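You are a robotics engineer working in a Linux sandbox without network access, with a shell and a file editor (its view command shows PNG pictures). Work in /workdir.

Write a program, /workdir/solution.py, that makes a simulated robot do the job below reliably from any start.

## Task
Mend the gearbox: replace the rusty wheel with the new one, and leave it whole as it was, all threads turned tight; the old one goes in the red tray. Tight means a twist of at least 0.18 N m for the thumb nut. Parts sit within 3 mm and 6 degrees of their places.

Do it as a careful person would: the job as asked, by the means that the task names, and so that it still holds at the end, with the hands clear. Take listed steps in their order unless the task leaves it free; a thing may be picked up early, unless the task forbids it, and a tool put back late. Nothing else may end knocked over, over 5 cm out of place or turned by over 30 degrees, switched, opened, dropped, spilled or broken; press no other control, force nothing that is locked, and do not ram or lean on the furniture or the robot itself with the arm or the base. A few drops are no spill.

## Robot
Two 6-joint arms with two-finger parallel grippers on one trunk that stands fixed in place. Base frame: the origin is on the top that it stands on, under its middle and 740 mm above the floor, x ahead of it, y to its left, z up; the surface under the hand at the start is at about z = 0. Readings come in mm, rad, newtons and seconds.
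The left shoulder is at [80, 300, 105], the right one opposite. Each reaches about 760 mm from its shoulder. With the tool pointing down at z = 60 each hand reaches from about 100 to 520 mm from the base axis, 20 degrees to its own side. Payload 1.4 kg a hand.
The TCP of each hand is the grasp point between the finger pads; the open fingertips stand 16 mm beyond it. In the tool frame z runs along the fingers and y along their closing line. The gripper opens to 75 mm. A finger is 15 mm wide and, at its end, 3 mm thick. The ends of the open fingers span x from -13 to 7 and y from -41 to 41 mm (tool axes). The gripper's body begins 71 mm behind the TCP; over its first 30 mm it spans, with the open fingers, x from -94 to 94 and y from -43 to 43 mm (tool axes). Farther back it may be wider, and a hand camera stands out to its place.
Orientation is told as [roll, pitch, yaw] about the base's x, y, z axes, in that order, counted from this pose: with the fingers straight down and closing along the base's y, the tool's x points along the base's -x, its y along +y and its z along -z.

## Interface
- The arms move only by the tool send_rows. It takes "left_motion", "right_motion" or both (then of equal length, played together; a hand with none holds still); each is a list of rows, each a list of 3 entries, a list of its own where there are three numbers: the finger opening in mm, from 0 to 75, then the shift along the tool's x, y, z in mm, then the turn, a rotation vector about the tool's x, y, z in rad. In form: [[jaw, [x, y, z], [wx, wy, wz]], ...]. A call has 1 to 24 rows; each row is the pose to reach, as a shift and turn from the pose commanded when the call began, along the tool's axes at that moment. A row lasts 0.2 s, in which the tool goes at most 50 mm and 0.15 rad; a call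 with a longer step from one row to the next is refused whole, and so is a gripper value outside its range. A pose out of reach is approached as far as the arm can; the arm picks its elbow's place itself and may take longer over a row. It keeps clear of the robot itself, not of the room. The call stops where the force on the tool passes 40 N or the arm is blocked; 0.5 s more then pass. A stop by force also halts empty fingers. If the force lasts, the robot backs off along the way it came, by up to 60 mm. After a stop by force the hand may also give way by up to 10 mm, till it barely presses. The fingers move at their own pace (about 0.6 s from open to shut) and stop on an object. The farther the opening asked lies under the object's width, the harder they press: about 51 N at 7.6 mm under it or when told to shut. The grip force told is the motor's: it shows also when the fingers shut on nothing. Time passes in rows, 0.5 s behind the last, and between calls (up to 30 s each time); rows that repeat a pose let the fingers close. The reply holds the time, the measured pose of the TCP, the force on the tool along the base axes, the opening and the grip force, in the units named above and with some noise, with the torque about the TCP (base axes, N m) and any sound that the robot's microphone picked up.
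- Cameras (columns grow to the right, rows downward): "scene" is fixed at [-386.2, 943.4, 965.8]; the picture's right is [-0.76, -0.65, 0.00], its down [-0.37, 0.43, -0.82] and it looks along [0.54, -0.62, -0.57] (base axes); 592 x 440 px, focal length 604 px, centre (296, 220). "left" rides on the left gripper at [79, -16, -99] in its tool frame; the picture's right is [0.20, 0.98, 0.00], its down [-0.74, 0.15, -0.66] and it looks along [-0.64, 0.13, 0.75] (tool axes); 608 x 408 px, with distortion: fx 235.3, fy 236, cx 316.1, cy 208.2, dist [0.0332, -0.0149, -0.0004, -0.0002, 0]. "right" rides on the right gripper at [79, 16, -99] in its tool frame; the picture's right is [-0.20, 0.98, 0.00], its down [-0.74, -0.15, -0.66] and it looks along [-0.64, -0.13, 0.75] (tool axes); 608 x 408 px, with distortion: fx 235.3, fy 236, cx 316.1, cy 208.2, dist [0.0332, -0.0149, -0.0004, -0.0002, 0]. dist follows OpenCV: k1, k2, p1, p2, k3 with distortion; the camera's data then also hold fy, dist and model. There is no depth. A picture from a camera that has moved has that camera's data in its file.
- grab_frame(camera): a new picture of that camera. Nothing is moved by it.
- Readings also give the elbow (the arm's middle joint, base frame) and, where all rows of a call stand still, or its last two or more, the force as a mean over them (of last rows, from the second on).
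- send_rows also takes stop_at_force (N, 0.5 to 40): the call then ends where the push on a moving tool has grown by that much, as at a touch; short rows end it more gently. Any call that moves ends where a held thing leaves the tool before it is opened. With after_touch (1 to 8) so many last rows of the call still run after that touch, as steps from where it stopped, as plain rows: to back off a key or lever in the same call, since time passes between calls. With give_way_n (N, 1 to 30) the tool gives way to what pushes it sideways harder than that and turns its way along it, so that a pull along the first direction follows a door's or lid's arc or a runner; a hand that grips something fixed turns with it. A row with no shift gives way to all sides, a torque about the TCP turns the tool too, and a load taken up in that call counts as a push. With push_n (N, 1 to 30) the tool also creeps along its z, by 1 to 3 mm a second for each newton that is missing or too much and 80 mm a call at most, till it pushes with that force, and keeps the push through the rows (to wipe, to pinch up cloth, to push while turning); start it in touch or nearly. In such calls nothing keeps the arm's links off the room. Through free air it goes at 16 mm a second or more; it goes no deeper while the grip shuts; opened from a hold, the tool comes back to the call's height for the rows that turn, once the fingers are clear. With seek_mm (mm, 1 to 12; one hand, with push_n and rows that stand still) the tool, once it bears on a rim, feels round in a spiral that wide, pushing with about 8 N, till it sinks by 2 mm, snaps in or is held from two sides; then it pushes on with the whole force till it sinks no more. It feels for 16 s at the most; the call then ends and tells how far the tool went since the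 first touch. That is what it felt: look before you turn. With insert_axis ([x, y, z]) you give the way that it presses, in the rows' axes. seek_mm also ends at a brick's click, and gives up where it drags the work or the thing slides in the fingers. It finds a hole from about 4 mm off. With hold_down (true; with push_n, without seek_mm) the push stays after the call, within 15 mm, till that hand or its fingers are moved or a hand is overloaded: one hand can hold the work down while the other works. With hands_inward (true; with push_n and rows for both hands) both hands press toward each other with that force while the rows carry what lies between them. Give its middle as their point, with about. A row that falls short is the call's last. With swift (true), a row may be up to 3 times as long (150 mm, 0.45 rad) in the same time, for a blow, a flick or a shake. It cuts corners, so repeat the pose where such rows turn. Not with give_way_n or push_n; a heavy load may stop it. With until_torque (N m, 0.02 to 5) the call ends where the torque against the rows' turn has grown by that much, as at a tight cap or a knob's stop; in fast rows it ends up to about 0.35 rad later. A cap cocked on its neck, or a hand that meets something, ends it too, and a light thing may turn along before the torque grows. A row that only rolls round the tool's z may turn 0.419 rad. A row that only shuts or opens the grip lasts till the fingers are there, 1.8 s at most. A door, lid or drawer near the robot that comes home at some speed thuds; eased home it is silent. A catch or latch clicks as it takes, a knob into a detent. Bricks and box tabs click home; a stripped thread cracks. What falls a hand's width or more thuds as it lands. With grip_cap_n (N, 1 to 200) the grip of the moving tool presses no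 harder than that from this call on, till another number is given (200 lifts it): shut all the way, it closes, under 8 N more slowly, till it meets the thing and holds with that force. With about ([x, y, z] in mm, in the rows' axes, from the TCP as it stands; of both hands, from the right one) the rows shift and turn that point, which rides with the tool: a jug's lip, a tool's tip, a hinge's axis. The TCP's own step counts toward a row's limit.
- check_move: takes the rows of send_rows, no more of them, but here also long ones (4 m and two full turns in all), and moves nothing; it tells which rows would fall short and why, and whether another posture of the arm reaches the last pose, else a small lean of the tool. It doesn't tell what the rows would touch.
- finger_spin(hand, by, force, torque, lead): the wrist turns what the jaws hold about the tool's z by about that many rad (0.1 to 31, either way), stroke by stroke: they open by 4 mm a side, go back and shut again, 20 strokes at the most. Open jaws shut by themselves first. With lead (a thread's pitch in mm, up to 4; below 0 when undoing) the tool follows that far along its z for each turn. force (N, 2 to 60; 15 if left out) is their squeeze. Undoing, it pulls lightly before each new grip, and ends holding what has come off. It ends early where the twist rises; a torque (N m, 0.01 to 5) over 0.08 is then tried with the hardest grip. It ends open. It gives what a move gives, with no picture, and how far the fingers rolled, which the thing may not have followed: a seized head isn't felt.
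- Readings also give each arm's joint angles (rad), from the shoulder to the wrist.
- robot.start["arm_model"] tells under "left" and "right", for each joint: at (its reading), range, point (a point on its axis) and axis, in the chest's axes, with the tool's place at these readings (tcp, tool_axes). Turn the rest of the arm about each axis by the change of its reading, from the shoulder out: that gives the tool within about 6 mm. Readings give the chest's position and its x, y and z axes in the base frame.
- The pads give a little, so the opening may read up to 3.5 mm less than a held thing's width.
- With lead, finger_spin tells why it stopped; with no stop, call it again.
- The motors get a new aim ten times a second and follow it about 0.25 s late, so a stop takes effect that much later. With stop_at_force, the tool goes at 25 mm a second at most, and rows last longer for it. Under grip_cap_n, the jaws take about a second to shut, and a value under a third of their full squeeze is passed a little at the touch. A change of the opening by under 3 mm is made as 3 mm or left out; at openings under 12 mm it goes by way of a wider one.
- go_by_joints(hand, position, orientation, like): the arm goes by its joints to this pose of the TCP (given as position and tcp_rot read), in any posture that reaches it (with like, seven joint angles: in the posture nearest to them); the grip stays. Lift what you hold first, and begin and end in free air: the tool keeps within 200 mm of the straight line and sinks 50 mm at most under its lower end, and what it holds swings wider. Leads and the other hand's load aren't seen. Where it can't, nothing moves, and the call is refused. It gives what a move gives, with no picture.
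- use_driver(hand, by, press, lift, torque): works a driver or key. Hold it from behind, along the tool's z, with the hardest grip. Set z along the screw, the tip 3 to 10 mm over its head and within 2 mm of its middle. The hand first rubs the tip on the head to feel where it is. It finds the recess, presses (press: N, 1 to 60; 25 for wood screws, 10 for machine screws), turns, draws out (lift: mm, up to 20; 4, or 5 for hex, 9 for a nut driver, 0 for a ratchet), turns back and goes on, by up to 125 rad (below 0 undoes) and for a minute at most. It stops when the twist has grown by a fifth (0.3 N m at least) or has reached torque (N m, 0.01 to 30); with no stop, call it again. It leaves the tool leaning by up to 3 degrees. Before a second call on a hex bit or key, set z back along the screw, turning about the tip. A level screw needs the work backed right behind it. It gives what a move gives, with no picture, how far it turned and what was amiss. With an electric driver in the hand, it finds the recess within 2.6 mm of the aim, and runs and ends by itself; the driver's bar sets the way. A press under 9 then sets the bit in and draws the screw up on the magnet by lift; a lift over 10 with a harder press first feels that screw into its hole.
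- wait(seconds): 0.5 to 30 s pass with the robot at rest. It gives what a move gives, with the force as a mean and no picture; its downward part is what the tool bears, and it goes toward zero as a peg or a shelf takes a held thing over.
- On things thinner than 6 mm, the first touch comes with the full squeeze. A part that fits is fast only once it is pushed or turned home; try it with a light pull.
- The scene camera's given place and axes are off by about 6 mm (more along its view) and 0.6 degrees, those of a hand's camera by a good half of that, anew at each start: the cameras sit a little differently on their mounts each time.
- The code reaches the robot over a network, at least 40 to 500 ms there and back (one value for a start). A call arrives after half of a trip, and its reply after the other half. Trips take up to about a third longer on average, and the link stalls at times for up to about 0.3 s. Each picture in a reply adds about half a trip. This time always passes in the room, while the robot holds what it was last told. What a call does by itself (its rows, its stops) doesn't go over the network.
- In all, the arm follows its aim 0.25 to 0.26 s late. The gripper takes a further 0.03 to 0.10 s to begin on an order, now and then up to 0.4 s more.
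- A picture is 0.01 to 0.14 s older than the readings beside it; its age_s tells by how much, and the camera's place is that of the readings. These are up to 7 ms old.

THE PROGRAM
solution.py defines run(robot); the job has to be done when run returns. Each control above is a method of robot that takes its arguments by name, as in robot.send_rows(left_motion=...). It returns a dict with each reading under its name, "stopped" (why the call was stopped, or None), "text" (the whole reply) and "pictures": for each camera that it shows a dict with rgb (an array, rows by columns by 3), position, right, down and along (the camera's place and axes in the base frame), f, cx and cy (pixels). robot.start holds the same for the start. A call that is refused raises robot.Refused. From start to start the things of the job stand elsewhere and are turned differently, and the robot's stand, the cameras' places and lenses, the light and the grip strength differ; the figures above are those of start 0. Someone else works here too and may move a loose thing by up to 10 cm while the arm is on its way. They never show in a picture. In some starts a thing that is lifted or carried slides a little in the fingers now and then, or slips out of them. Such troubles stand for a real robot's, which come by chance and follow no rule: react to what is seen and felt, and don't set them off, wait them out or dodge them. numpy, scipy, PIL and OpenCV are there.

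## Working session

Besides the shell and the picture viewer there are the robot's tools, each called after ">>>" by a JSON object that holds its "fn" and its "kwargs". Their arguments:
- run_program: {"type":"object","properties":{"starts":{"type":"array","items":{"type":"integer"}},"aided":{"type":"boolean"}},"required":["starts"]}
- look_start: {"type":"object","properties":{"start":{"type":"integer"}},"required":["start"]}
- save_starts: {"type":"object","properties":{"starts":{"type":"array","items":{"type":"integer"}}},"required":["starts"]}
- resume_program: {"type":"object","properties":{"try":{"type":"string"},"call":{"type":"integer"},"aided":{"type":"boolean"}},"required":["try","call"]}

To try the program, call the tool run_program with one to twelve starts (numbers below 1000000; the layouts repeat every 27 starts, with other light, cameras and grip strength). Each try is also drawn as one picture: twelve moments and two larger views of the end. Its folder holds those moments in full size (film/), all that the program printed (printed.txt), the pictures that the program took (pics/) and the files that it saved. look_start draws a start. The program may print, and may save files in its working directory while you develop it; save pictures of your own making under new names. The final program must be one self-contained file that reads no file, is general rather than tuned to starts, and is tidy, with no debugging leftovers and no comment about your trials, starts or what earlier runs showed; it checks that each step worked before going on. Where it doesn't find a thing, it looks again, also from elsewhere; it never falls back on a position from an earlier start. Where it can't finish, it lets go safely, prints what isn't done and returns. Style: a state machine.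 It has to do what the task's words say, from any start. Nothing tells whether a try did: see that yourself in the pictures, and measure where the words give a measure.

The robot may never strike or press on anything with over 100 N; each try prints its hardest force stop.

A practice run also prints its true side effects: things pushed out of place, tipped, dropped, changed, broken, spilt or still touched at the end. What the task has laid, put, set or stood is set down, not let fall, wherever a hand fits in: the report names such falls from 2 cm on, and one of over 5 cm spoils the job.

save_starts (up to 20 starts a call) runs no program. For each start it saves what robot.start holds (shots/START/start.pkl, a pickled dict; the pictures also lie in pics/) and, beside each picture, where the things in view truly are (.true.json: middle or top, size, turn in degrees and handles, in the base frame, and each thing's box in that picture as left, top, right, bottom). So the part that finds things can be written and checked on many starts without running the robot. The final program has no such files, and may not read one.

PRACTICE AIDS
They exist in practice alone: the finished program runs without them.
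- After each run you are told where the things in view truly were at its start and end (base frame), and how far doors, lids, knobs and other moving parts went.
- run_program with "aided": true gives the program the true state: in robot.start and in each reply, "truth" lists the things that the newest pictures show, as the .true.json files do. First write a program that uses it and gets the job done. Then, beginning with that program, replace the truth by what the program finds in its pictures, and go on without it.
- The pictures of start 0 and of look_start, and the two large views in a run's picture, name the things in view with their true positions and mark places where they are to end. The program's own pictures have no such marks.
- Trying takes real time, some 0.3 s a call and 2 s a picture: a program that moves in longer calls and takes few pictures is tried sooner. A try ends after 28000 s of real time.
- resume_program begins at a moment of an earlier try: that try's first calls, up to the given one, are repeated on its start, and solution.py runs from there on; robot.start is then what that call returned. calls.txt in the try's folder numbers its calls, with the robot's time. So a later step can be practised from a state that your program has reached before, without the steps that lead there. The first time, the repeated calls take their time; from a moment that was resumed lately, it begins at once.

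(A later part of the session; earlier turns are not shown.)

```bash
cd /workdir && ls . src dev runs && cat src/10_geom.py src/20_shape.py src/30_parts.py
```

```text
.:
__pycache__
dev
mont.py
pics
runs
shots
solution.py
src
start0
tab.py

dev:
an1.py
ba0.py
ba1.pkl
ba1.py
crop.py
dbg.py
e1.py
e2.py
e3.py
e4.py
e5.py
fing.pkl
fing.py
fing2.py
geo.py
grid.py
kin.py
lib0.py
lib1.py
m3.py
mk.sh
model1.py
pm.py
vis.py
x1.py

runs:
002_start1
004_start0
005_start0
006_start26
007_start0
007_start16
007_start29
007_start3
007_start9
008_start0
009_start0

src:
10_geom.py
20_shape.py
30_parts.py
40_vision.py
50_arm.py
60_cell.py
"""Swap the rusty wheel of the gearbox for the new one.

Lengths are mm, angles rad, poses 4x4 matrices. The gearbox's frame lies on the table midway
between its two studs, x along them, y toward its handle. Every part has a frame of its own
at the middle of its underside.
"""
import cv2
import numpy as np
from scipy.optimize import least_squares
from scipy.spatial.transform import Rotation

# ---------------------------------------------------------------- geometry

UP = np.array([0.0, 0.0, 1.0])
DOWN = np.diag([-1.0, 1.0, -1.0])


def rodrigues(w):
    return cv2.Rodrigues(np.asarray(w, float))[0]


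def rotvec(R):
    return Rotation.from_matrix(R).as_rotvec()


def rot_z(angle):
    return rodrigues(UP * angle)


def frame(R=np.eye(3), p=(0, 0, 0)):
    T = np.eye(4)
    T[:3, :3], T[:3, 3] = R, p
    return T


def flat(x, y, z=0.0, yaw=0.0):
    return frame(rot_z(yaw), (x, y, z))


def inverse(T):
    return frame(T[:3, :3].T, -T[:3, :3].T @ T[:3, 3])


def apply(T, points):
    return np.asarray(points, float) @ T[:3, :3].T + T[:3, 3]


def shifted(T, shift):
    return frame(T[:3, :3], T[:3, 3] + shift)


def raised(T, height):
    return shifted(T, UP * height)


def turned(T, w, about):
    R = rodrigues(w)
    return frame(R, about - R @ about) @ T


def gap(A, B):
    """Shift and turn, along the outer axes, that take pose A to pose B."""
    return np.r_[B[:3, 3] - A[:3, 3], rotvec(B[:3, :3] @ A[:3, :3].T)]


def nudged(T, step):
    return frame(rodrigues(step[3:]) @ T[:3, :3], T[:3, 3] + step[:3])


def norm(v):
    return np.linalg.norm(v, axis=-1)


def unit(v):
    return v / np.maximum(norm(v), 1e-9)[..., None]


def wrap(angle, period=2 * np.pi):
    return (angle + period / 2) % period - period / 2


def yaw_of(T):
    return np.arctan2(T[1, 0] - T[0, 1], T[0, 0] + T[1, 1])


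def tilt_of(T):
    return np.arccos(np.clip(T[2, 2], -1, 1))


def proper(R):
    u, _, vt = np.linalg.svd(R)
    return u @ vt


# ---------------------------------------------------------------- shapes

def circle(radius, centre=(0, 0), n=24, phase=0.0):
    a = np.arange(n) * 2 * np.pi / n + phase
    return np.c_[centre[0] + radius * np.cos(a), centre[1] + radius * np.sin(a)]


def rect(x0, x1, y0, y1):
    return np.array([[x0, y0], [x1, y0], [x1, y1], [x0, y1]], float)


def rounded(corners, radius, n=4):
    corners, out = np.asarray(corners, float), []
    for a, b, c in zip(np.roll(corners, 1, 0), corners, np.roll(corners, -1, 0)):
        first = np.arctan2(*(b - a)[::-1])
        bend = (np.arctan2(*(c - b)[::-1]) - first) % (2 * np.pi)
        half = first + bend / 2
        middle = b + radius / np.cos(bend / 2) * np.array([-np.sin(half), np.cos(half)])
        out += [middle + radius * np.array([np.sin(t), -np.cos(t)])
                for t in first + bend * np.linspace(0, 1, n)]
    return np.array(out)


class Shape:
    """Points along a thing's edges, and the convex solids that it is made of."""

    def __init__(self):
        self.rows, self.solids, self.cache = [], [], np.zeros((0, 14))

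    @property
    def table(self):
        """One row a point: place, tangent, the normals of both faces, is it a crease, weight."""
        if len(self.cache) != len(self.rows):
            self.cache = np.array(self.rows)
        return self.cache

    def edge(self, a, b, face1, face2, weight, step, crease=False):
        if weight > 0:
            n = max(1, int(norm(b - a) / step + 0.513))
            rest = np.r_[unit(b - a), face1, face2, crease or face1 @ face2 < 0.8, weight]
            self.rows += [np.r_[a + t * (b - a), rest] for t in (np.arange(n) + 0.5) / n]

    def loft(self, rings, weights=None, sides=1.0, step=3.0):
        """Adds the solid between convex outlines, given with their heights from below."""
        V = [np.c_[outline, np.full(len(outline), float(z))] for outline, z in rings]
        n = len(V[0])
        walls = [unit(np.cross(np.roll(a, -1, 0) - a, b - a)) for a, b in zip(V, V[1:])]
        for a, b, f in zip(V, V[1:], walls):
            self.solids.append((np.vstack([f, UP, -UP]), np.r_[(f * a).sum(1), b[0, 2], -a[0, 2]]))
            for i in range(n):
                self.edge(a[i], b[i], f[i - 1], f[i], sides, min(step, 3.0))
        faces = [np.tile(-UP, (n, 1))] + walls + [np.tile(UP, (n, 1))]
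        for k, a in enumerate(V):
            for i in range(n):
                self.edge(a[i], a[(i + 1) % n], faces[k][i], faces[k + 1][i],
                          1.0 if weights is None else weights[k], step)
        return self

    def prism(self, outline, z0, z1, foot=1.0, top=1.0, **options):
        return self.loft([(outline, z0), (outline, z1)], (foot, top), **options)

    def block(self, outline, z0, z1):
        return self.prism(outline, z0, z1, foot=0, top=0, sides=0)

    def mark(self, outline, z, weight=1.0, step=3.0, face=UP):
        V = np.c_[outline, np.full(len(outline), float(z))]
        for a, b in zip(V, np.roll(V, -1, 0)):
            self.edge(a, b, face, face, weight, step, True)
        return self

    def facing(self, eye):
        t = self.table
        view = unit(eye - t[:, :3])
        f1, f2 = (view * t[:, 6:9]).sum(1), (view * t[:, 9:12]).sum(1)
        return (f1 * f2 < 0) | ((t[:, 12] > 0) & (np.minimum(f1, f2) > 0))

    def hides(self, points, eye, grow):
        hidden = np.zeros(len(points), bool)
        for A, b in self.solids:
            d0, d1 = points @ A.T - b - grow, A @ eye - b - grow
            t = d0 / np.where(d0 == d1, 1e-9, d0 - d1)
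            enter = np.where((d0 > 0) & (d1 <= 0), t, 0).max(1)
            leave = np.where((d0 <= 0) & (d1 > 0), t, 1).min(1)
            hidden |= (leave > enter) & ~((d0 > 0) & (d1 > 0)).any(1)
        return hidden

    def distance(self, points):
        """At most the distance of each point from the shape; below zero inside it."""
        return np.min([(points @ A.T - b).max(-1) for A, b in self.solids], 0)


# ---------------------------------------------------------------- the gearbox and its parts

def housing_shape():
    s = Shape()
    s.prism(rect(-119.5, 119.5, -74.4, 74.4), 0, 10.6, foot=0.5, step=4)
    s.mark(rect(-55.3, 55.3, -65.3, -46.9), 10.6, step=4)
    s.prism(rounded(rect(-89.8, 89.8, -33.8, 33.8), 13), 10.6, 27.0, foot=0.3, step=4)
    s.prism(rect(-12.7, 12.7, 33.8, 149.8), 18, 23.3, foot=0, step=4)
    s.prism(rect(-33.1, 33.1, 49.1, 66.8), 23.3, 27.6, foot=0)
    for x in (-25.1, 25.1):
        s.prism(circle(5.6, (x, 58), 12), 27.6, 31.1, foot=0)
    return s


def cover_shape():
    s = Shape()
    outline = [(-90.1, -15.3), (-35.3, -38.2), (-7.3, -38.2), (90.1, -16.5), (90.1, 22), (-90.1, 22)]
    s.prism(rounded(outline, 7.3, 3), 0, 3.9, foot=0.5, step=4)
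    s.prism(circle(8.9, (-21.2, -26), 16), 3.9, 19.4)
    s.prism(circle(4, (-21.2, -26), 12), 19.4, 21.7, foot=0)
    return s


def nut_shape():
    return Shape().prism(circle(14.65), 0, 17).mark(circle(4.2, n=12), 17)


def crank_shape():
    s = Shape()
    s.prism(circle(13), 0, 23.5)
    s.prism(rect(-7, 7, 8, 103.3), 17, 23.3, foot=0.3)
    s.loft([(circle(r, (0, 97)), z) for r, z in ((7, 29), (15, 37.6), (15, 49.4), (11, 53.6))], (0, 1, 1, 1))
    return s


def wheel_shape():
    s = Shape()
    s.block(circle(24), 0, 10)
    s.prism(circle(10.4), 10, 32)
    return s
```

```bash
cd /workdir && cat src/40_vision.py
```

```text
# ---------------------------------------------------------------- pictures

class Picture:
    """A picture, its lens, and the pose of its camera."""

    def __init__(self, data):
        rgb = np.asarray(data["rgb"])
        self.height, self.width = rgb.shape[:2]
        self.focal = np.array([data["f"], data.get("fy", data["f"])], float)
        self.centre = np.array([data["cx"], data["cy"]]) - 0.5
        self.lens = np.array(data.get("dist", np.zeros(5)), float)
        self.image = cv2.GaussianBlur(rgb.astype(np.float32), (0, 0), 0.6)
        axes = np.array([data["right"], data["down"], data["along"]], float).T
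        self.camera = frame(proper(axes), data["position"])
        self.free_rows = self.height
        self.own = []

    def pixels(self, points):
        """Pixels of points given in the camera's frame."""
        x = points[..., :2] / np.maximum(points[..., 2:], 1.0)
        r = np.minimum((x * x).sum(-1, keepdims=True), 3.0)
        k1, k2, p1, p2 = self.lens[:4]
        bent = x * (1 + k1 * r + k2 * r * r) + 2 * x[..., :1] * x[..., 1:] * [p1, p2] + (r + 2 * x * x) * [p2, p1]
        return bent * self.focal + self.centre

    def project(self, points):
        return self.pixels(apply(inverse(self.camera), points))

    def on_level(self, uv, z):
        """Where the rays of these pixels meet the level z; far off if they don't."""
        uv = np.asarray(uv, float)
        ray = 100 * np.concatenate([(uv - self.centre) / self.focal, np.ones(uv.shape[:-1] + (1,))], -1)
        for _ in range(4):
            ray[..., :2] += (uv - self.pixels(ray)) / self.focal * 100
        ray = ray @ self.camera[:3, :3].T
        return self.camera[:3, 3] + ray * (z - self.camera[2, 3]) / np.minimum(ray[..., 2:], -1.0)

    def holds(self, uv, margin=3):
        return ((uv > margin).all(-1) & (uv[..., 0] < self.width - 1 - margin)
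                & (uv[..., 1] < self.free_rows - 1 - margin))

    def sample(self, uv, image=None):
        uv = uv.astype(np.float32)
        return cv2.remap(self.image if image is None else image, uv[..., 0], uv[..., 1],
                         cv2.INTER_LINEAR, borderMode=cv2.BORDER_REPLICATE)

    def outline(self, points, tangents):
        """Pixels of edge points in the camera's frame, and the edges' normals in the picture."""
        uv = self.pixels(points)
        t = unit(self.pixels(points + 0.1 * tangents) - uv)
        return uv, np.stack([t[..., 1], -t[..., 0]], -1)

    def edges(self, uv, normal, reach, keep=3):
        """Offsets along the normals and strengths of the best few edges near each pixel."""
        steps = np.arange(-reach - 1, reach + 1.01, 0.5)
        line = uv[:, None] + steps[:, None] * normal[:, None]
        along = (normal[:, ::-1] * [-1, 1])[:, None]
        profile = sum(self.sample(line + k * along) for k in (-1, 0, 1)) / 3
        slope = np.sqrt(((profile[:, 2:] - profile[:, :-2]) ** 2).mean(-1)) * self.holds(line[:, 1:-1], 0)
        a, b, c = slope[:, :-2], slope[:, 1:-1], slope[:, 2:]
        peak = np.where((b > a) & (b >= c), b, 0)
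        place = steps[2:-2] + np.clip(0.25 * (c - a) / np.maximum(2 * b - a - c, 1e-6), -0.5, 0.5)
        best = np.argsort(-peak, 1)[:, :keep]
        return np.take_along_axis(place, best, 1), np.take_along_axis(peak, best, 1)

    def sees(self, points, others=()):
        """Which points of the base frame are in the picture and behind none of the (shape, pose) pairs."""
        local = apply(inverse(self.camera), points)
        seen = self.holds(self.pixels(local)) & (local[:, 2] > 20)
        for shape, pose in [*self.own, *others]:
            back = inverse(pose)
            seen[seen] = ~shape.hides(apply(back, points[seen]), apply(back, self.camera[:3, 3]), 0.3)
        return seen

    def visible(self, shape, pose, others=()):
        """The rows of a shape's table that show in the picture."""
        eye = apply(inverse(pose), self.camera[:3, 3])
        rows = shape.table[shape.facing(eye)]
        rows = rows[self.sees(apply(pose, rows[:, :3]), others)]
        return rows[~shape.hides(rows[:, :3], eye, -0.3)]


FINE = ((4, 2.0), (3, 1.1), (2, 0.7))
WIDE = ((9, 4.5), (6, 3.0)) + FINE


def nearest_edges(places, strengths, guess, width):
    weight = strengths / (strengths + 6) * (strengths > 2) * np.exp(-0.5 * ((places - guess[:, None]) / width) ** 2)
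    best = weight.argmax(1)[:, None]
    return np.take_along_axis(places, best, 1)[:, 0], np.take_along_axis(weight, best, 1)[:, 0]


def align(picture, rows_at, pose, slack, stages=FINE, prior=None):
    """Moves a pose till the edges that rows_at(pose) lists lie on the picture's edges.

    slack says how far the pose may stray from the prior (shift and turn in the prior's own axes).
    Returns the pose and the share of the edges that were found.
    """
    prior = pose if prior is None else prior
    stiff = np.diag(1 / np.array(slack, float) ** 2)
    to_camera, share = inverse(picture.camera), 0.0
    axes = to_camera[:3, :3] @ prior[:3, :3]
    for reach, width in stages:
        rows = rows_at(pose)
        if len(rows) < 12:
            return pose, 0.0
        seen = to_camera @ pose
        uv, normal = picture.outline(apply(seen, rows[:, :3]), rows[:, 3:6] @ seen[:3, :3].T)
        places, strengths = picture.edges(uv, normal, reach)
        for _ in range(5):
            seen = to_camera @ pose
            points = apply(seen, rows[:, :3])
            now = picture.pixels(points)
            off = ((now - uv) * normal).sum(1)
            place, weight = nearest_edges(places, strengths, off, width)
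            weight = weight * rows[:, 13]
            pull = np.stack([((picture.pixels(points + 0.01 * e) - now) * normal).sum(1) * 100 for e in np.eye(3)], 1)
            J = np.c_[pull @ axes, np.cross(points - seen[:3, 3], pull) @ axes]
            strayed = (gap(prior, pose).reshape(2, 3) @ prior[:3, :3]).ravel()
            step = np.linalg.solve(J.T @ (J * weight[:, None]) + stiff,
                                   J.T @ (weight * (place - off)) - stiff @ strayed)
            pose = nudged(pose, (step.reshape(2, 3) @ prior[:3, :3].T).ravel())
        share = weight.sum() / rows[:, 13].sum()
    return pose, share


def scatter(score, pose, spread, seed, count=1200, rounds=7):
    """Cross-entropy search about a pose for the best score(rotations, places)."""
    random, spread = np.random.default_rng(seed), np.array(spread, float)
    mean, cov = np.zeros(6), np.diag(spread ** 2)
    for _ in range(rounds):
        X = random.multivariate_normal(mean, cov, count)
        value = score(pose[:3, :3] @ Rotation.from_rotvec(X[:, 3:]).as_matrix(), apply(pose, X[:, :3]))
        best = X[np.argsort(0.002 * ((X / spread) ** 2).sum(1) - value)[:count // 25]]
        mean, cov = best.mean(0), 0.85 * np.cov(best.T) + 0.15 * cov
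    return pose @ frame(rodrigues(mean[3:]), mean[:3])


def blueness(picture):
    red, blue = picture.image[..., 0], picture.image[..., 2]
    return cv2.GaussianBlur(np.clip(((blue - red) / (blue + red + 10) - 0.04) / 0.1, 0, 1), (0, 0), 1.5)


def plate_probes():
    """Points of the gearbox's frame, with +1 where its blue plate shows and -1 where it doesn't."""
    out = []
    for grow, sign in ((-4, 1), (-11, 1), (5, -1), (13, -1)):
        p = Shape().mark(rect(-120 - grow, 120 + grow, -75 - grow, 75 + grow), 10, step=16).table[:, :3]
        handle = (p[:, 1] > 40) & (abs(p[:, 0]) < 36)
        label = (p[:, 1] < 0) & (p[:, 1] > -68) & (abs(p[:, 0]) < 58)
        p = p[~((handle | label) & (sign > 0))]
        out.append(np.c_[p, np.full(len(p), sign)])
    inner = Shape().mark(rect(-50, 50, -61, -52), 10, step=10).mark(rect(-84, 84, -28, 28), 27, step=14)
    inner.mark(rect(-28, 28, 54, 62), 27, step=10)
    return np.vstack(out + [np.c_[inner.table[:, :3], -np.ones(len(inner.rows))]])


def plate_guesses(picture, near=None):
    """Rough poses of the gearbox, from the blue of its plate."""
    blue, probes, to_camera = blueness(picture), plate_probes(), inverse(picture.camera)

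    def score(R, p):
        uv = picture.pixels(apply(to_camera, np.einsum("nij,pj->npi", R, probes[:, :3]) + p[:, None]))
        seen = picture.holds(uv)
        return (np.where(seen, picture.sample(uv, blue), 0.35) * probes[:, 3]).mean(1)

    starts = [] if near is None else [near]
    count, labels, stats, _ = cv2.connectedComponentsWithStats((blue[:picture.free_rows] > 0.5).astype(np.uint8))
    for label in 1 + np.argsort(-stats[1:, cv2.CC_STAT_AREA])[:3]:
        ground = picture.on_level(np.argwhere(labels == label)[::5, ::-1], 10)[:, :2]
        (x, y), size, _ = cv2.minAreaRect(ground.astype(np.float32))
        if stats[label, cv2.CC_STAT_AREA] > 300 and 110 < max(size) < 420:
            grid = np.stack(np.meshgrid(*[np.arange(-60, 61, 12)] * 2, np.arange(0, 6.28, 0.1309)), -1).reshape(-1, 3)
            value = score(Rotation.from_euler("z", grid[:, 2]).as_matrix(), (grid + [x, y, 0]) * [1, 1, 0])
            dx, dy, yaw = grid[value.argmax()]
            starts += [flat(x + dx, y + dy, 0, yaw), flat(x + dx, y + dy, 0, yaw + np.pi)]
    for seed in (0, 1):
        for start in starts:
            yield scatter(score, start, [14, 14, 10, 0.06, 0.06, 0.07], seed)
```

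```bash
cd /workdir && cat src/50_arm.py
```

```text
# ---------------------------------------------------------------- arms

class Trouble(Exception):
    """A step did not work."""


# The hand camera in the left tool's frame, and the outline that the left hand's fingers show it
# (side, then corners with the fingers shut). The right hand is their mirror image.
CAMERA = frame(proper(np.array([[0.2030, -0.7385, -0.6430], [0.9792, 0.1532, 0.1332], [0.0, -0.6567, 0.7541]])),
               (79.0, -16.35, -99.1))
FINGER_OUTLINE = (
    (-1, [(5.87, -24.71, -53.04), (6.09, -16.62, -34.23), (6.01, -7.04, -11.36), (5.74, -4.63, 2.72),
          (5.81, -2.18, 16.06), (3.74, -0.09, 18.61), (-5.07, 0.41, 16.49), (-18.12, 0.43, 1.17),
          (-54.31, -2.08, -39.07)]),
    (1, [(-42.81, 2.23, -25.54), (-18.03, 0.63, 1.99), (-5.31, 0.6, 15.91), (5.09, 0.58, 15.82),
         (6.01, 2.99, 15.7), (5.66, 5.62, 2.95), (6.0, 7.8, -11.27), (5.74, 23.5, -48.02), (4.42, 24.84, -59.47)]))
FINGER_SECTIONS = ((-70, -75, 25), (-52, -62, 25), (-11, -31, 8), (16, -6, 3.2))   # z, far x, thickness
FINGER_NEAR, FINGERTIP, OPEN = 6.2, 16.0, 75.0
GRIPPER_ROW = 292   # the gripper's body fills a hand's picture from here down


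def finger_shape(opening):
    s = Shape()
    for side in (-1, 1):
        s.loft([(rect(far - 1, FINGER_NEAR + 0.7, *sorted([side * opening / 2, side * (opening / 2 + thick + 1)])), z + 0.7)
                for z, far, thick in FINGER_SECTIONS], (0, 0, 0, 0), 0)
    return s.block(rect(-70, 42, -70, 70), -130, -68)


class Chain:
    """An arm's kinematics."""

    def __init__(self, model, chest):
        self.used = [i for i, axis in enumerate(model["axis"]) if np.any(axis)]
        self.axes = unit(np.array(model["axis"], float)[self.used])
        self.points = np.array(model["point"], float)[self.used] + chest
        self.at, self.range = np.array(model["at"])[self.used], np.array(model["range"])[self.used]
        self.tool = frame(proper(np.array(model["tool_axes"]).T), np.array(model["tcp"]) + chest)
        self.foot = self.points[0, :2]

    def solve(self, q):
        """The tool's pose and its Jacobian."""
        R, p, axes, points = np.eye(3), np.zeros(3), [], []
        for axis, point, angle in zip(self.axes, self.points, q - self.at):
            axes.append(R @ axis)
            points.append(R @ point + p)
            R = R @ rodrigues(axis * angle)
            p = points[-1] - R @ point
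        T = frame(R, p) @ self.tool
        return T, np.vstack([np.cross(axes, T[:3, 3] - np.array(points)).T, np.array(axes).T])

    def pose(self, q):
        return self.solve(q)[0]

    def bearing(self, point):
        return np.arctan2(*(point[:2] - self.foot)[::-1])

    def joints(self, goal):
        """Joint angles for a pose, within their ranges or not; None if there are none."""
        q = np.array([self.bearing(goal[:3, 3]) * self.axes[0, 2], 0.3, 1.7, 1.1, 1.57, 0.0])
        T, J = self.solve(q)
        q[5] = gap(T, goal)[3:] @ J[3:, 5]
        scale = np.array([1, 1, 1, 200, 200, 200.0])
        for _ in range(30):
            T, J = self.solve(q)
            error, J = gap(T, goal) * scale, J * scale[:, None]
            if norm(error) < 0.01:
                return q
            step = np.linalg.solve(J.T @ J + 10 * np.eye(6), J.T @ error)
            q = q + step * min(1, 0.4 / abs(step).max())
        return None

    def room(self, q):
        """How far the joints are from the nearest end of their ranges, or from a stretched elbow."""
        return min((q - self.range[:, 0]).min(), (self.range[:, 1] - q).min(), q[2] - 0.3)


class Hand:
    """One arm. Poses in and out are true ones; the motors' angles differ from them by offsets."""

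    def __init__(self, link, side):
        self.link, self.side = link, side
        start = link.robot.start
        self.chain = Chain(link.models[side], np.array(start["chest position"]))
        self.mirror = np.diag([1.0, 1.0 if side == "left" else -1.0, 1.0])
        self.camera = frame(self.mirror @ CAMERA[:3, :3] @ np.diag([self.mirror[1, 1], 1, 1]), self.mirror @ CAMERA[:3, 3])
        self.offsets = np.zeros(6)
        self.aim = self.read_pose()
        self.jaw = min(self.opening, OPEN)

    def reading(self, name):
        return self.link.last[f"{self.side}_{name}"]

    @property
    def opening(self):
        return self.reading("opening")

    def read_pose(self):
        return frame(Rotation.from_euler("xyz", self.reading("tcp_rot")).as_matrix() @ DOWN, self.reading("position"))

    def read_joints(self):
        q = np.array(self.reading("joint angles"))[self.chain.used]
        T, J = self.chain.solve(q)
        return q + 0.7 * np.linalg.solve(J, gap(T, self.read_pose()))

    def pose(self):
        return self.chain.pose(self.read_joints() + self.offsets)

    def motors(self, pose):
        q = self.chain.joints(pose)
        return None if q is None else q - self.offsets

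    def room(self, pose):
        q = self.motors(pose)
        return -1.0 if q is None else self.chain.room(q)

    def play(self, aims, jaw=None, **options):
        """Sends the motors through these poses. Returns False if the arm stopped short."""
        self.jaw = self.jaw if jaw is None else jaw
        for i in range(0, len(aims), 24):
            steps = [inverse(self.aim) @ aim for aim in aims[i:i + 24]]
            rows = [[float(self.jaw), step[:3, 3].tolist(), rotvec(step[:3, :3]).tolist()] for step in steps]
            reply = self.link.call("send_rows", **{f"{self.side}_motion": rows}, **options)
            self.aim = self.aim @ steps[-1]
            if reply["stopped"] or "out of reach" in reply["text"]:
                self.aim = self.read_pose()
                return False
        return True

    def glide(self, aim, pace=25.0, rest=1, **options):
        """Straight to a pose of the motors."""
        way = gap(self.aim, aim)
        n = int(np.ceil(max(norm(way[:3]) / pace, norm(way[3:]) / 0.12, 1e-3)))
        return self.play([nudged(self.aim, way * min(1, i / n)) for i in range(1, n + rest + 1)], **options)

    def aim_for(self, pose):
        q = self.motors(pose)
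        if q is None:
            raise Trouble(f"the {self.side} hand can't reach")
        return self.chain.pose(np.clip(q, self.chain.range[:, 0] + 0.012, self.chain.range[:, 1] - 0.012))

    def move(self, pose, **options):
        return self.glide(self.aim_for(pose), **options)

    def shift(self, step, **options):
        """Moves by a shift from where the motors aim, and so keeps what friction and load take off."""
        now = self.pose()
        return self.glide(nudged(self.aim, gap(self.aim_for(now), self.aim_for(shifted(now, step)))), **options)

    def swing(self, pose, pace=30.0, **options):
        """To a pose by the joints, which keeps the whole way in reach."""
        q0, q1 = self.read_joints(), self.chain.joints(self.aim_for(pose))
        for n in range(1, 200):
            aims = [self.chain.pose(q0 + (q1 - q0) * i / n) for i in range(1, n + 1)]
            ways = np.array([gap(a, b) for a, b in zip([self.aim] + aims, aims)])
            if norm(ways[n > 1:, :3]).max() < pace and norm(ways[n > 1:, 3:]).max() < 0.13:
                break
        return self.play(aims + aims[-1:], **options)

    def settle(self, pose, within=0.6, depth=None, tries=8):
        """Works against the joints' friction till the hand is at the pose."""
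        goal, boost, before = self.aim_for(pose), 1.0, None
        for _ in range(tries):
            error = gap(self.chain.pose(self.read_joints()), goal)
            if norm(error[:2]) < within and abs(error[2]) < (depth or 1.5 * within) and norm(error[3:]) < 0.016:
                return True
            stuck = before is not None and norm(error[:3] - before) < 0.35 * norm(before)
            boost, before = min(boost * 1.5, 2.0) if stuck else 0.85, error[:3]
            step = np.r_[error[:3] * min(boost, max(1.0, 1.6 / norm(error[:3]))), 0.6 * error[3:]]
            if norm(gap(goal, nudged(self.aim, step))[:3]) > 22 or not self.glide(nudged(self.aim, step), rest=0):
                break
        return False

    def grip(self, jaw, **options):
        return self.play([self.aim] * 2, jaw, **options)

    def look(self):
        picture = Picture(self.link.call("grab_frame", camera=self.side)["pictures"][self.side])
        picture.free_rows = GRIPPER_ROW
        self.place_camera(picture)
        return picture

    def place_camera(self, picture):
        tool = self.pose()
        picture.camera, picture.own = tool @ self.camera, [(finger_shape(self.opening), tool)]

    def calibrate(self):
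        """Finds how the camera sits on the hand, from the outline of the open fingers."""
        picture, outline = self.look(), Shape()
        for side, corners in FINGER_OUTLINE:
            V = (np.array(corners) + [0, side * self.opening / 2, 0]) @ self.mirror
            for a, b in zip(V, V[1:]):
                outline.edge(a, b, UP, UP, 1.0, max(1.0, norm(b - a) / 10))
        picture.camera, rows = self.camera, outline.table
        points = apply(inverse(self.camera), rows[:, :3])
        _, outward = picture.outline(points, rows[:, 3:6] @ self.camera[:3, :3] * self.mirror[1, 1])
        grid = np.stack(np.meshgrid(*[np.arange(-15, 15.1, 1.5)] * 3), -1).reshape(-1, 3)
        uv, light = picture.pixels(points + (grid @ self.camera[:3, :3])[:, None]), picture.image.max(-1) + 10
        contrast = np.log(picture.sample(uv + 2 * outward, light) / picture.sample(uv - 2 * outward, light))
        moved = frame(p=grid[np.clip(contrast, -0.5, 0.5).mean(1).argmax()])
        moved, share = align(picture, lambda _: rows, moved, [4, 4, 4, 0.006, 0.005, 0.005])
        if share > 0.5:
            self.camera = inverse(moved) @ self.camera
        return share > 0.5


class Link:
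    """The robot and its newest readings."""

    def __init__(self, robot):
        self.robot, self.last, self.models = robot, dict(robot.start), robot.start["arm_model"]

    def call(self, name, **arguments):
        try:
            reply = getattr(self.robot, name)(**arguments)
        except self.robot.Refused as refusal:
            raise Trouble(f"{name} was refused: {refusal}") from refusal
        self.last.update(reply)
        return reply
```

```bash
cd /workdir && cat src/60_cell.py dev/dbg.py dev/x1.py dev/mk.sh; ls runs/009_start0 runs/009_start0/pics
```

```text
# ---------------------------------------------------------------- what the robot knows

class Part:
    def __init__(self, name, shape, seat):
        self.name, self.shape, self.seat = name, shape, seat
        self.mounted = None      # its pose in the gearbox's frame, while it is part of the gearbox
        self.lying = None        # its pose in the base frame, while it lies loose
        self.hand, self.held = None, None


class Cell:
    def __init__(self, robot):
        self.link = Link(robot)
        self.left, self.right = self.hands = [Hand(self.link, side) for side in ("left", "right")]
        self.housing, self.box, self.sightings = housing_shape(), None, []
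        self.cover = Part("cover", cover_shape(), flat(0, 0, 42))
        self.nuts = [Part("nut", nut_shape(), flat(x, 0, 46)) for x in (-74, 74)]
        self.crank = Part("crank", crank_shape(), flat(21.3, 0, 49))
        self.old = Part("rusty wheel", wheel_shape(), flat(-21, 0, 28))
        self.parts = [self.cover, *self.nuts, self.crank, self.old]
        for part in self.parts:
            part.mounted = part.seat

    def pose_of(self, part):
        if part.hand:
            return part.hand.pose() @ part.held
        return part.lying if part.mounted is None else self.box @ part.mounted

    def box_rows(self, picture, box):
        pieces = [(self.housing, np.eye(4))] + [(p.shape, p.mounted) for p in self.parts if p.mounted is not None]
        carried = [(p.shape, self.pose_of(p)) for p in self.parts if p.hand]
        out = []
        for i, (shape, at) in enumerate(pieces):
            rows = picture.visible(shape, box @ at, carried + [(s, box @ a) for s, a in pieces[:i] + pieces[i + 1:]])
            out.append(np.c_[apply(at, rows[:, :3]), rows[:, 3:6] @ at[:3, :3].T, rows[:, 6:]])
        return np.vstack(out)

    def find_box(self, picture):
        def fit(guess, stages):
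            return align(picture, lambda box: self.box_rows(picture, box), guess, [15, 15, 15, 0.1, 0.1, 0.1], stages)
        best = (None, 0)
        if self.box is not None:
            best = fit(self.box, WIDE[1:])
        if best[1] < 0.45:
            for guess in plate_guesses(picture, self.box):
                best = max(best, fit(guess, WIDE), key=lambda found: found[1])
                if best[1] > 0.45:
                    break
        return best

    def sight_box(self, hand):
        picture = hand.look()
        seen, share = self.find_box(picture)
        if share < 0.38:
            print('no box', share)
            return None
        relative = inverse(seen) @ hand.pose()
        if self.box is None:
            self.box = flat(*seen[:2, 3], 0, yaw_of(seen))
        self.sightings.append((hand, hand.read_joints(), relative))
        self.reckon(hand)
        hand.place_camera(picture)
        print(f'   sight {hand.side} share {share:.2f} moved', gap(seen, self.box)[:3], np.degrees(gap(seen, self.box)[3:]), 'box', self.box[:2, 3], np.degrees(yaw_of(self.box)).round(2))
        return picture

    def reckon(self, latest):
        """Joint offsets of both arms and the gearbox's place, from all sightings."""
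        def offsets(box, hand, q, relative):
            return hand.chain.joints(box @ relative) - q
        x = np.array([*self.box[:2, 3], yaw_of(self.box)])
        H, g = np.zeros((15, 15)), np.zeros(15)
        H[3:, 3:] = np.eye(12) / 0.04 ** 2
        for hand, q, relative in self.sightings:
            tool = self.box @ relative
            e = offsets(self.box, hand, q, relative)
            J = np.zeros((6, 15))
            J[:, :3] = np.linalg.solve(hand.chain.solve(q + e)[1], np.array(
                [[1, 0, 0, 0, 0, 0], [0, 1, 0, 0, 0, 0], [*np.cross(UP, tool[:3, 3] - self.box[:3, 3]), 0, 0, 1.0]]).T)
            k = 3 + 6 * self.hands.index(hand)
            J[:, k:k + 6] = -np.eye(6)
            H += J.T @ J / 0.008 ** 2
            g -= J.T @ e / 0.008 ** 2
        x = x + np.linalg.solve(H, g)[:3]
        self.box = flat(x[0], x[1], 0, x[2])
        for hand, q, relative in self.sightings:
            hand.offsets = offsets(self.box, hand, q, relative)


# ======== development hooks (not part of the final program)
import pickle, os, re, time
np.set_printoptions(precision=2,suppress=True,linewidth=220)
def brief(r):
    t=' | '.join(l for l in r['text'].split('\n') if not any(l.startswith(k) for k in('left_','right_','chest','time','left joints allow','right joints allow','taken')))
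    return t[:400]
_call=Link.call
class DBG: n=0; link=None; base=0; t0=time.time()
def call(self,name,**a):
    r=_call(self,name,**a); DBG.n+=1; DBG.link=self
    b=brief(r)
    if b: print(f'   [{DBG.n}] {name}: {b}')
    return r
Link.call=call
_look=Hand.look
def look(self):
    p=_look(self); L=self.link.last
    p.n=DBG.n; p.rgb=np.asarray(L['pictures'][self.side]['rgb'])
    pickle.dump(dict(data={k:v for k,v in L['pictures'][self.side].items()},side=self.side,tool=self.pose(),C=self.camera,opening=self.opening,q=self.read_joints(),truth=L.get('truth'),time=L['time'],extra=DBG.extra() if hasattr(DBG,'extra') else None),open(f'look_{DBG.n:04d}.pkl','wb'))
    return p
Hand.look=look
def state(h,tag=''):
    T=h.pose(); print(f'[{DBG.n}] {tag} {h.side} t={h.link.last["time"]} p={T[:3,3]} tilt={np.degrees(T[:2,2])} aim-read={h.aim[:3,3]-h.read_pose()[:3,3]} F={h.reading("force")} M={h.reading("moment")} jaw={h.opening} gf={h.reading("gripper_force")}')
def tr(name):
    return [(t.get('centre'),t.get('yaw'),t.get('tilt'),t.get('foot_top_z')) for t in DBG.link.last.get('truth',[]) if t['name']==name]
def tool(p,yaw,pitch=0): return frame(rot_z(yaw)@rodrigues([0,pitch,0])@DOWN,p)
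def run(robot):
    c=Cell(robot); L,R=c.left,c.right
    DBG.extra=lambda: dict(box=c.box)
    for h,sg in((L,1),(R,-1)):
        print(h.calibrate(),h.camera[:3,3])
        h.swing(tool([260,190*sg,165],-sg*1.2,-.15)); c.sight_box(h)
    by=yaw_of(c.box)+np.pi/2
    def over(h,u,v,z,yaw=0,tol=1.):
        for k in range(2):
            T=tool(apply(c.box,[u,v,z]),by+yaw); h.move(T); h.settle(T,tol); c.sight_box(h)
        state(h,'over')
    def to(h,u,v,z,yaw=0,**k):
        T=tool(apply(c.box,[u,v,z]),by+yaw); h.move(T,pace=10); h.settle(T,**k); state(h,'at')
    def put(h,p,yaw,z,jaw,zc=110):
        h.swing(tool([*p,zc],yaw)); h.look(); h.move(tool([*p,z+8],yaw)); h.settle(tool([*p,z+6],yaw),1.5); state(h,'pre'); h.shift([0,0,-10],pace=3); state(h,'down'); h.look(); h.grip(jaw); h.look(); h.shift([0,0,25],pace=10); h.move(tool([*p,zc],yaw)); h.look()
    # crank
    R.swing(tool(apply(c.box,[21,0,140]),by),jaw=45); c.sight_box(R); over(R,21.3,0,105); to(R,21.3,0,70)
    R.look(); R.grip(0); state(R,'grip'); R.look()
    R.shift([0,0,10],pace=3); state(R,'pull'); R.shift([0,0,30],pace=5); state(R,'pull'); R.look(); print(tr('crank'))
    c.crank.mounted=None
    put(R,[200,-330],by-0.5,21,45); print(tr('crank'))
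    # nuts
    for h,n,p in((R,c.nuts[1],[190,-200]),(L,c.nuts[0],[190,200])):
        u=n.seat[0,3]
        h.swing(tool(apply(c.box,[u,0,120]),by),jaw=50); c.sight_box(h); over(h,u,0,90); to(h,u,0,65); h.look()
        r=c.link.call('finger_spin',hand=h.side,by=-31,force=30,lead=-1.25); state(h,'spin'); h.look(); print(tr('thumb nut'))
        h.aim=h.read_pose()
        break
#!/bin/sh
cd /workdir; cat src/[1-6]*.py dev/dbg.py $1 > solution.py; python3 -m py_compile solution.py
runs/009_start0:
calls.txt
film
film.png
look_0001.pkl
look_0003.pkl
look_0004.pkl
look_0006.pkl
look_0008.pkl
look_0011.pkl
look_0013.pkl
look_0016.pkl
look_0018.pkl
look_0021.pkl
look_0023.pkl
look_0026.pkl
look_0028.pkl
look_0031.pkl
look_0033.pkl
look_0036.pkl
look_0038.pkl
look_0043.pkl
look_0045.pkl
pics
printed.txt
solution.py

runs/009_start0/pics:
000_left.json
000_left.png
000_right.json
000_right.png
000_scene.json
000_scene.png
001_left.json
001_left.png
003_left.json
003_left.png
004_right.json
004_right.png
007_right.json
007_right.png
009_right.json
009_right.png
013_right.json
013_right.png
015_right.json
015_right.png
018_right.json
018_right.png
021_right.json
021_right.png
024_right.json
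024_right.png
027_right.json
027_right.png
030_right.json
030_right.png
033_right.json
033_right.png
036_right.json
036_right.png
039_right.json
039_right.png
042_right.json
042_right.png
044_right.json
044_right.png
050_right.json
050_right.png
053_right.json
053_right.png
```

```bash
cd /workdir && cat runs/009_start0/printed.txt | cut -c1-260; cat runs/009_start0/calls.txt | cut -c1-200 | tail -20; cat dev/grid.py dev/crop.py; cd runs/009_start0/pics; python3 /workdir/dev/grid.py /tmp/g.png 1 3 018_right.png 021_right.png 024_right.png 027_right.png 030_right.png 036_right.png 039_right.png 042_right.png 044_right.png 050_right.png 053_right.png
```

```text
True [  82.81  -16.9  -100.96]
   sight left share 0.57 moved [-3.17  8.64 -4.26] [1.37 0.44 0.09] box [210.9  -28.13] -91.23
True [ 76.72  17.48 -96.12]
   sight right share 0.65 moved [-3.74  0.37 -3.12] [-0.54 -1.93  3.76] box [213.85 -28.38] -91.12
   sight right share 0.61 moved [ 3.8  -3.72 -1.22] [-0.15  0.29  0.56] box [214.63 -32.48] -90.67
   sight right share 0.60 moved [ 0.36 -0.06  0.18] [-0.03 -0.07  0.19] box [214.97 -32.83] -90.59
   sight right share 0.60 moved [-0.16 -0.17 -0.05] [-0.03  0.07  0.13] box [215.16 -33.05] -90.54
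[13] over right t=15.3 p=[215.17 -54.27 104.98] tilt=[ 0.05 -0.06] aim-read=[-0.29 -0.1   0.06] F=[0.7, -1.1, -0.2] M=[-0.02, -0.02, -0.03] jaw=45.1 gf=0.0
[15] at right t=18.2 p=[214.55 -53.93  69.79] tilt=[0.17 0.03] aim-read=[ 0.35 -1.25 -2.2 ] F=[-0.3, 0.7, 2.1] M=[-0.01, 0.05, 0.01] jaw=45.1 gf=0.0
[17] grip right t=19.7 p=[214.76 -53.7   69.22] tilt=[0.15 0.13] aim-read=[-0.05 -1.45 -1.7 ] F=[-1.7, -0.4, 0.2] M=[0.03, -0.06, -0.04] jaw=25.2 gf=51.5
[19] pull right t=21.6 p=[214.65 -54.54  71.2 ] tilt=[-0.32 -0.35] aim-read=[ 0.13 -0.67  6.31] F=[-1.0, -1.2, -4.6] M=[0.12, 0.05, -0.01] jaw=25.2 gf=50.9
   [20] send_rows: heard: pop
[20] pull right t=23.8 p=[214.74 -55.38 103.93] tilt=[-0.42 -0.57] aim-read=[0.07 0.16 3.63] F=[-0.1, -0.2, -1.4] M=[0.02, 0.01, -0.02] jaw=25.2 gf=51.1
[([263.0, -55.0, 110.0], -76.0, 1, [81.0, 138.0])]
[24] pre right t=29.3 p=[ 200.25 -329.39   29.13] tilt=[-0.05 -0.29] aim-read=[-0.14 -0.71 -0.03] F=[1.2, -0.1, 0.9] M=[0.04, 0.06, 0.0] jaw=25.2 gf=50.9
[25] down right t=31.0 p=[ 200.13 -329.12   19.9 ] tilt=[-0.08 -0.23] aim-read=[-0.01 -0.92 -0.85] F=[-0.4, -0.6, 0.4] M=[0.02, 0.06, 0.04] jaw=25.2 gf=51.0
[([243.0, -353.0, 19.0], -105.0, 11, [-20.0, 58.0])]
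   sight right share 0.63 moved [0.32 0.37 0.67] [ 0.28 -0.09 -0.18] box [215.12 -33.13] -90.54
   sight right share 0.64 moved [ 0.48 -0.54 -0.25] [-0.17 -0.01 -0.12] box [215.11 -33.12] -90.54
   sight right share 0.66 moved [-0.52  0.25 -0.1 ] [-0.03  0.    0.14] box [215.15 -33.12] -90.54
[38] over right t=42.6 p=[ 213.9  -106.72   89.21] tilt=[-0.2  -0.16] aim-read=[ 0.24 -0.22  0.73] F=[0.2, -0.9, -1.5] M=[-0.01, 0.02, -0.01] jaw=50.0 gf=0.1
[42] at right t=47.1 p=[ 214.55 -107.05   65.84] tilt=[-0.21 -0.17] aim-read=[ 0.39 -0.37 -0.57] F=[-4.2, -2.6, -2.5] M=[0.0, -0.05, -0.05] jaw=50.0 gf=0.0
   [44] finger_spin: fingers rolled: -2.845 | strokes: 5
[44] spin right t=125.2 p=[ 210.83 -106.89   65.27] tilt=[0.69 0.4 ] aim-read=[4.39 6.43 2.23] F=[0.4, -0.5, 0.3] M=[0.0, -0.01, -0.04] jaw=74.9 gf=0.0
[([215.0, 43.0, 55.0], -91.0, 0, [46.0, 64.0]), ([212.0, -105.0, 56.0], 69.0, 0, [47.0, 64.0])]
26 31.1 s grab_frame
27 32.5 s send_rows
28 32.6 s grab_frame
29 34.2 s send_rows
30 35.7 s send_rows
31 35.8 s grab_frame
32 38.8 s send_rows
33 39.0 s grab_frame
34 40.4 s send_rows
35 41.2 s send_rows
36 41.4 s grab_frame
37 42.6 s send_rows
38 42.8 s grab_frame
39 44.4 s send_rows
40 45.2 s send_rows
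41 46.1 s send_rows
42 47.1 s send_rows
43 47.3 s grab_frame
44 125.2 s finger_spin
45 125.4 s grab_frame
import sys,cv2,numpy as np
out=sys.argv[1]; sc=float(sys.argv[2]); nc=int(sys.argv[3]); fs=sys.argv[4:]
ims=[]
for f in fs:
    im=cv2.imread(f); im=cv2.resize(im,(int(608*sc),int(408*sc)),interpolation=cv2.INTER_CUBIC if sc>1 else cv2.INTER_AREA)
    cv2.putText(im,f.split('/')[-1],(5,15),0,0.5,(0,255,255),1); ims.append(im)
while len(ims)%nc: ims.append(ims[0]*0)
cv2.imwrite(out,np.vstack([np.hstack(ims[i:i+nc]) for i in range(0,len(ims),nc)]))
import sys,cv2,numpy as np
# out scale ncol file:x0,y0,x1,y1 ...
out=sys.argv[1]; sc=float(sys.argv[2]); nc=int(sys.argv[3]); ims=[]
for a in sys.argv[4:]:
    f,b=a.split(':'); x0,y0,x1,y1=map(int,b.split(','))
    im=cv2.imread(f)[y0:y1,x0:x1]; im=(255*(im/255.)**float(__import__("os").environ.get("GAM",0.75))).astype(np.uint8)
    im=cv2.resize(im,None,fx=sc,fy=sc,interpolation=cv2.INTER_CUBIC)
    for x in range((x0//20+1)*20,x1,20): cv2.putText(im,str(x),(int((x-x0+.5)*sc)-10,12),0,0.4,(0,255,255),1); cv2.line(im,(int((x-x0+.5)*sc),14),(int((x-x0+.5)*sc),20),(0,255,255))
    for y in range((y0//20+1)*20,y1,20): cv2.putText(im,str(y),(8,int((y-y0+.5)*sc)+4),0,0.4,(0,255,255),1); cv2.line(im,(0,int((y-y0+.5)*sc)),(6,int((y-y0+.5)*sc)),(0,255,255))
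    ims.append(im)
H=max(i.shape[0] for i in ims); W=max(i.shape[1] for i in ims)
ims=[np.pad(i,((0,H-i.shape[0]),(0,W-i.shape[1]),(0,0))) for i in ims]
while len(ims)%nc: ims.append(ims[0]*0)
cv2.imwrite(out,np.vstack([np.hstack(ims[i:i+nc]) for i in range(0,len(ims),nc)]))
```

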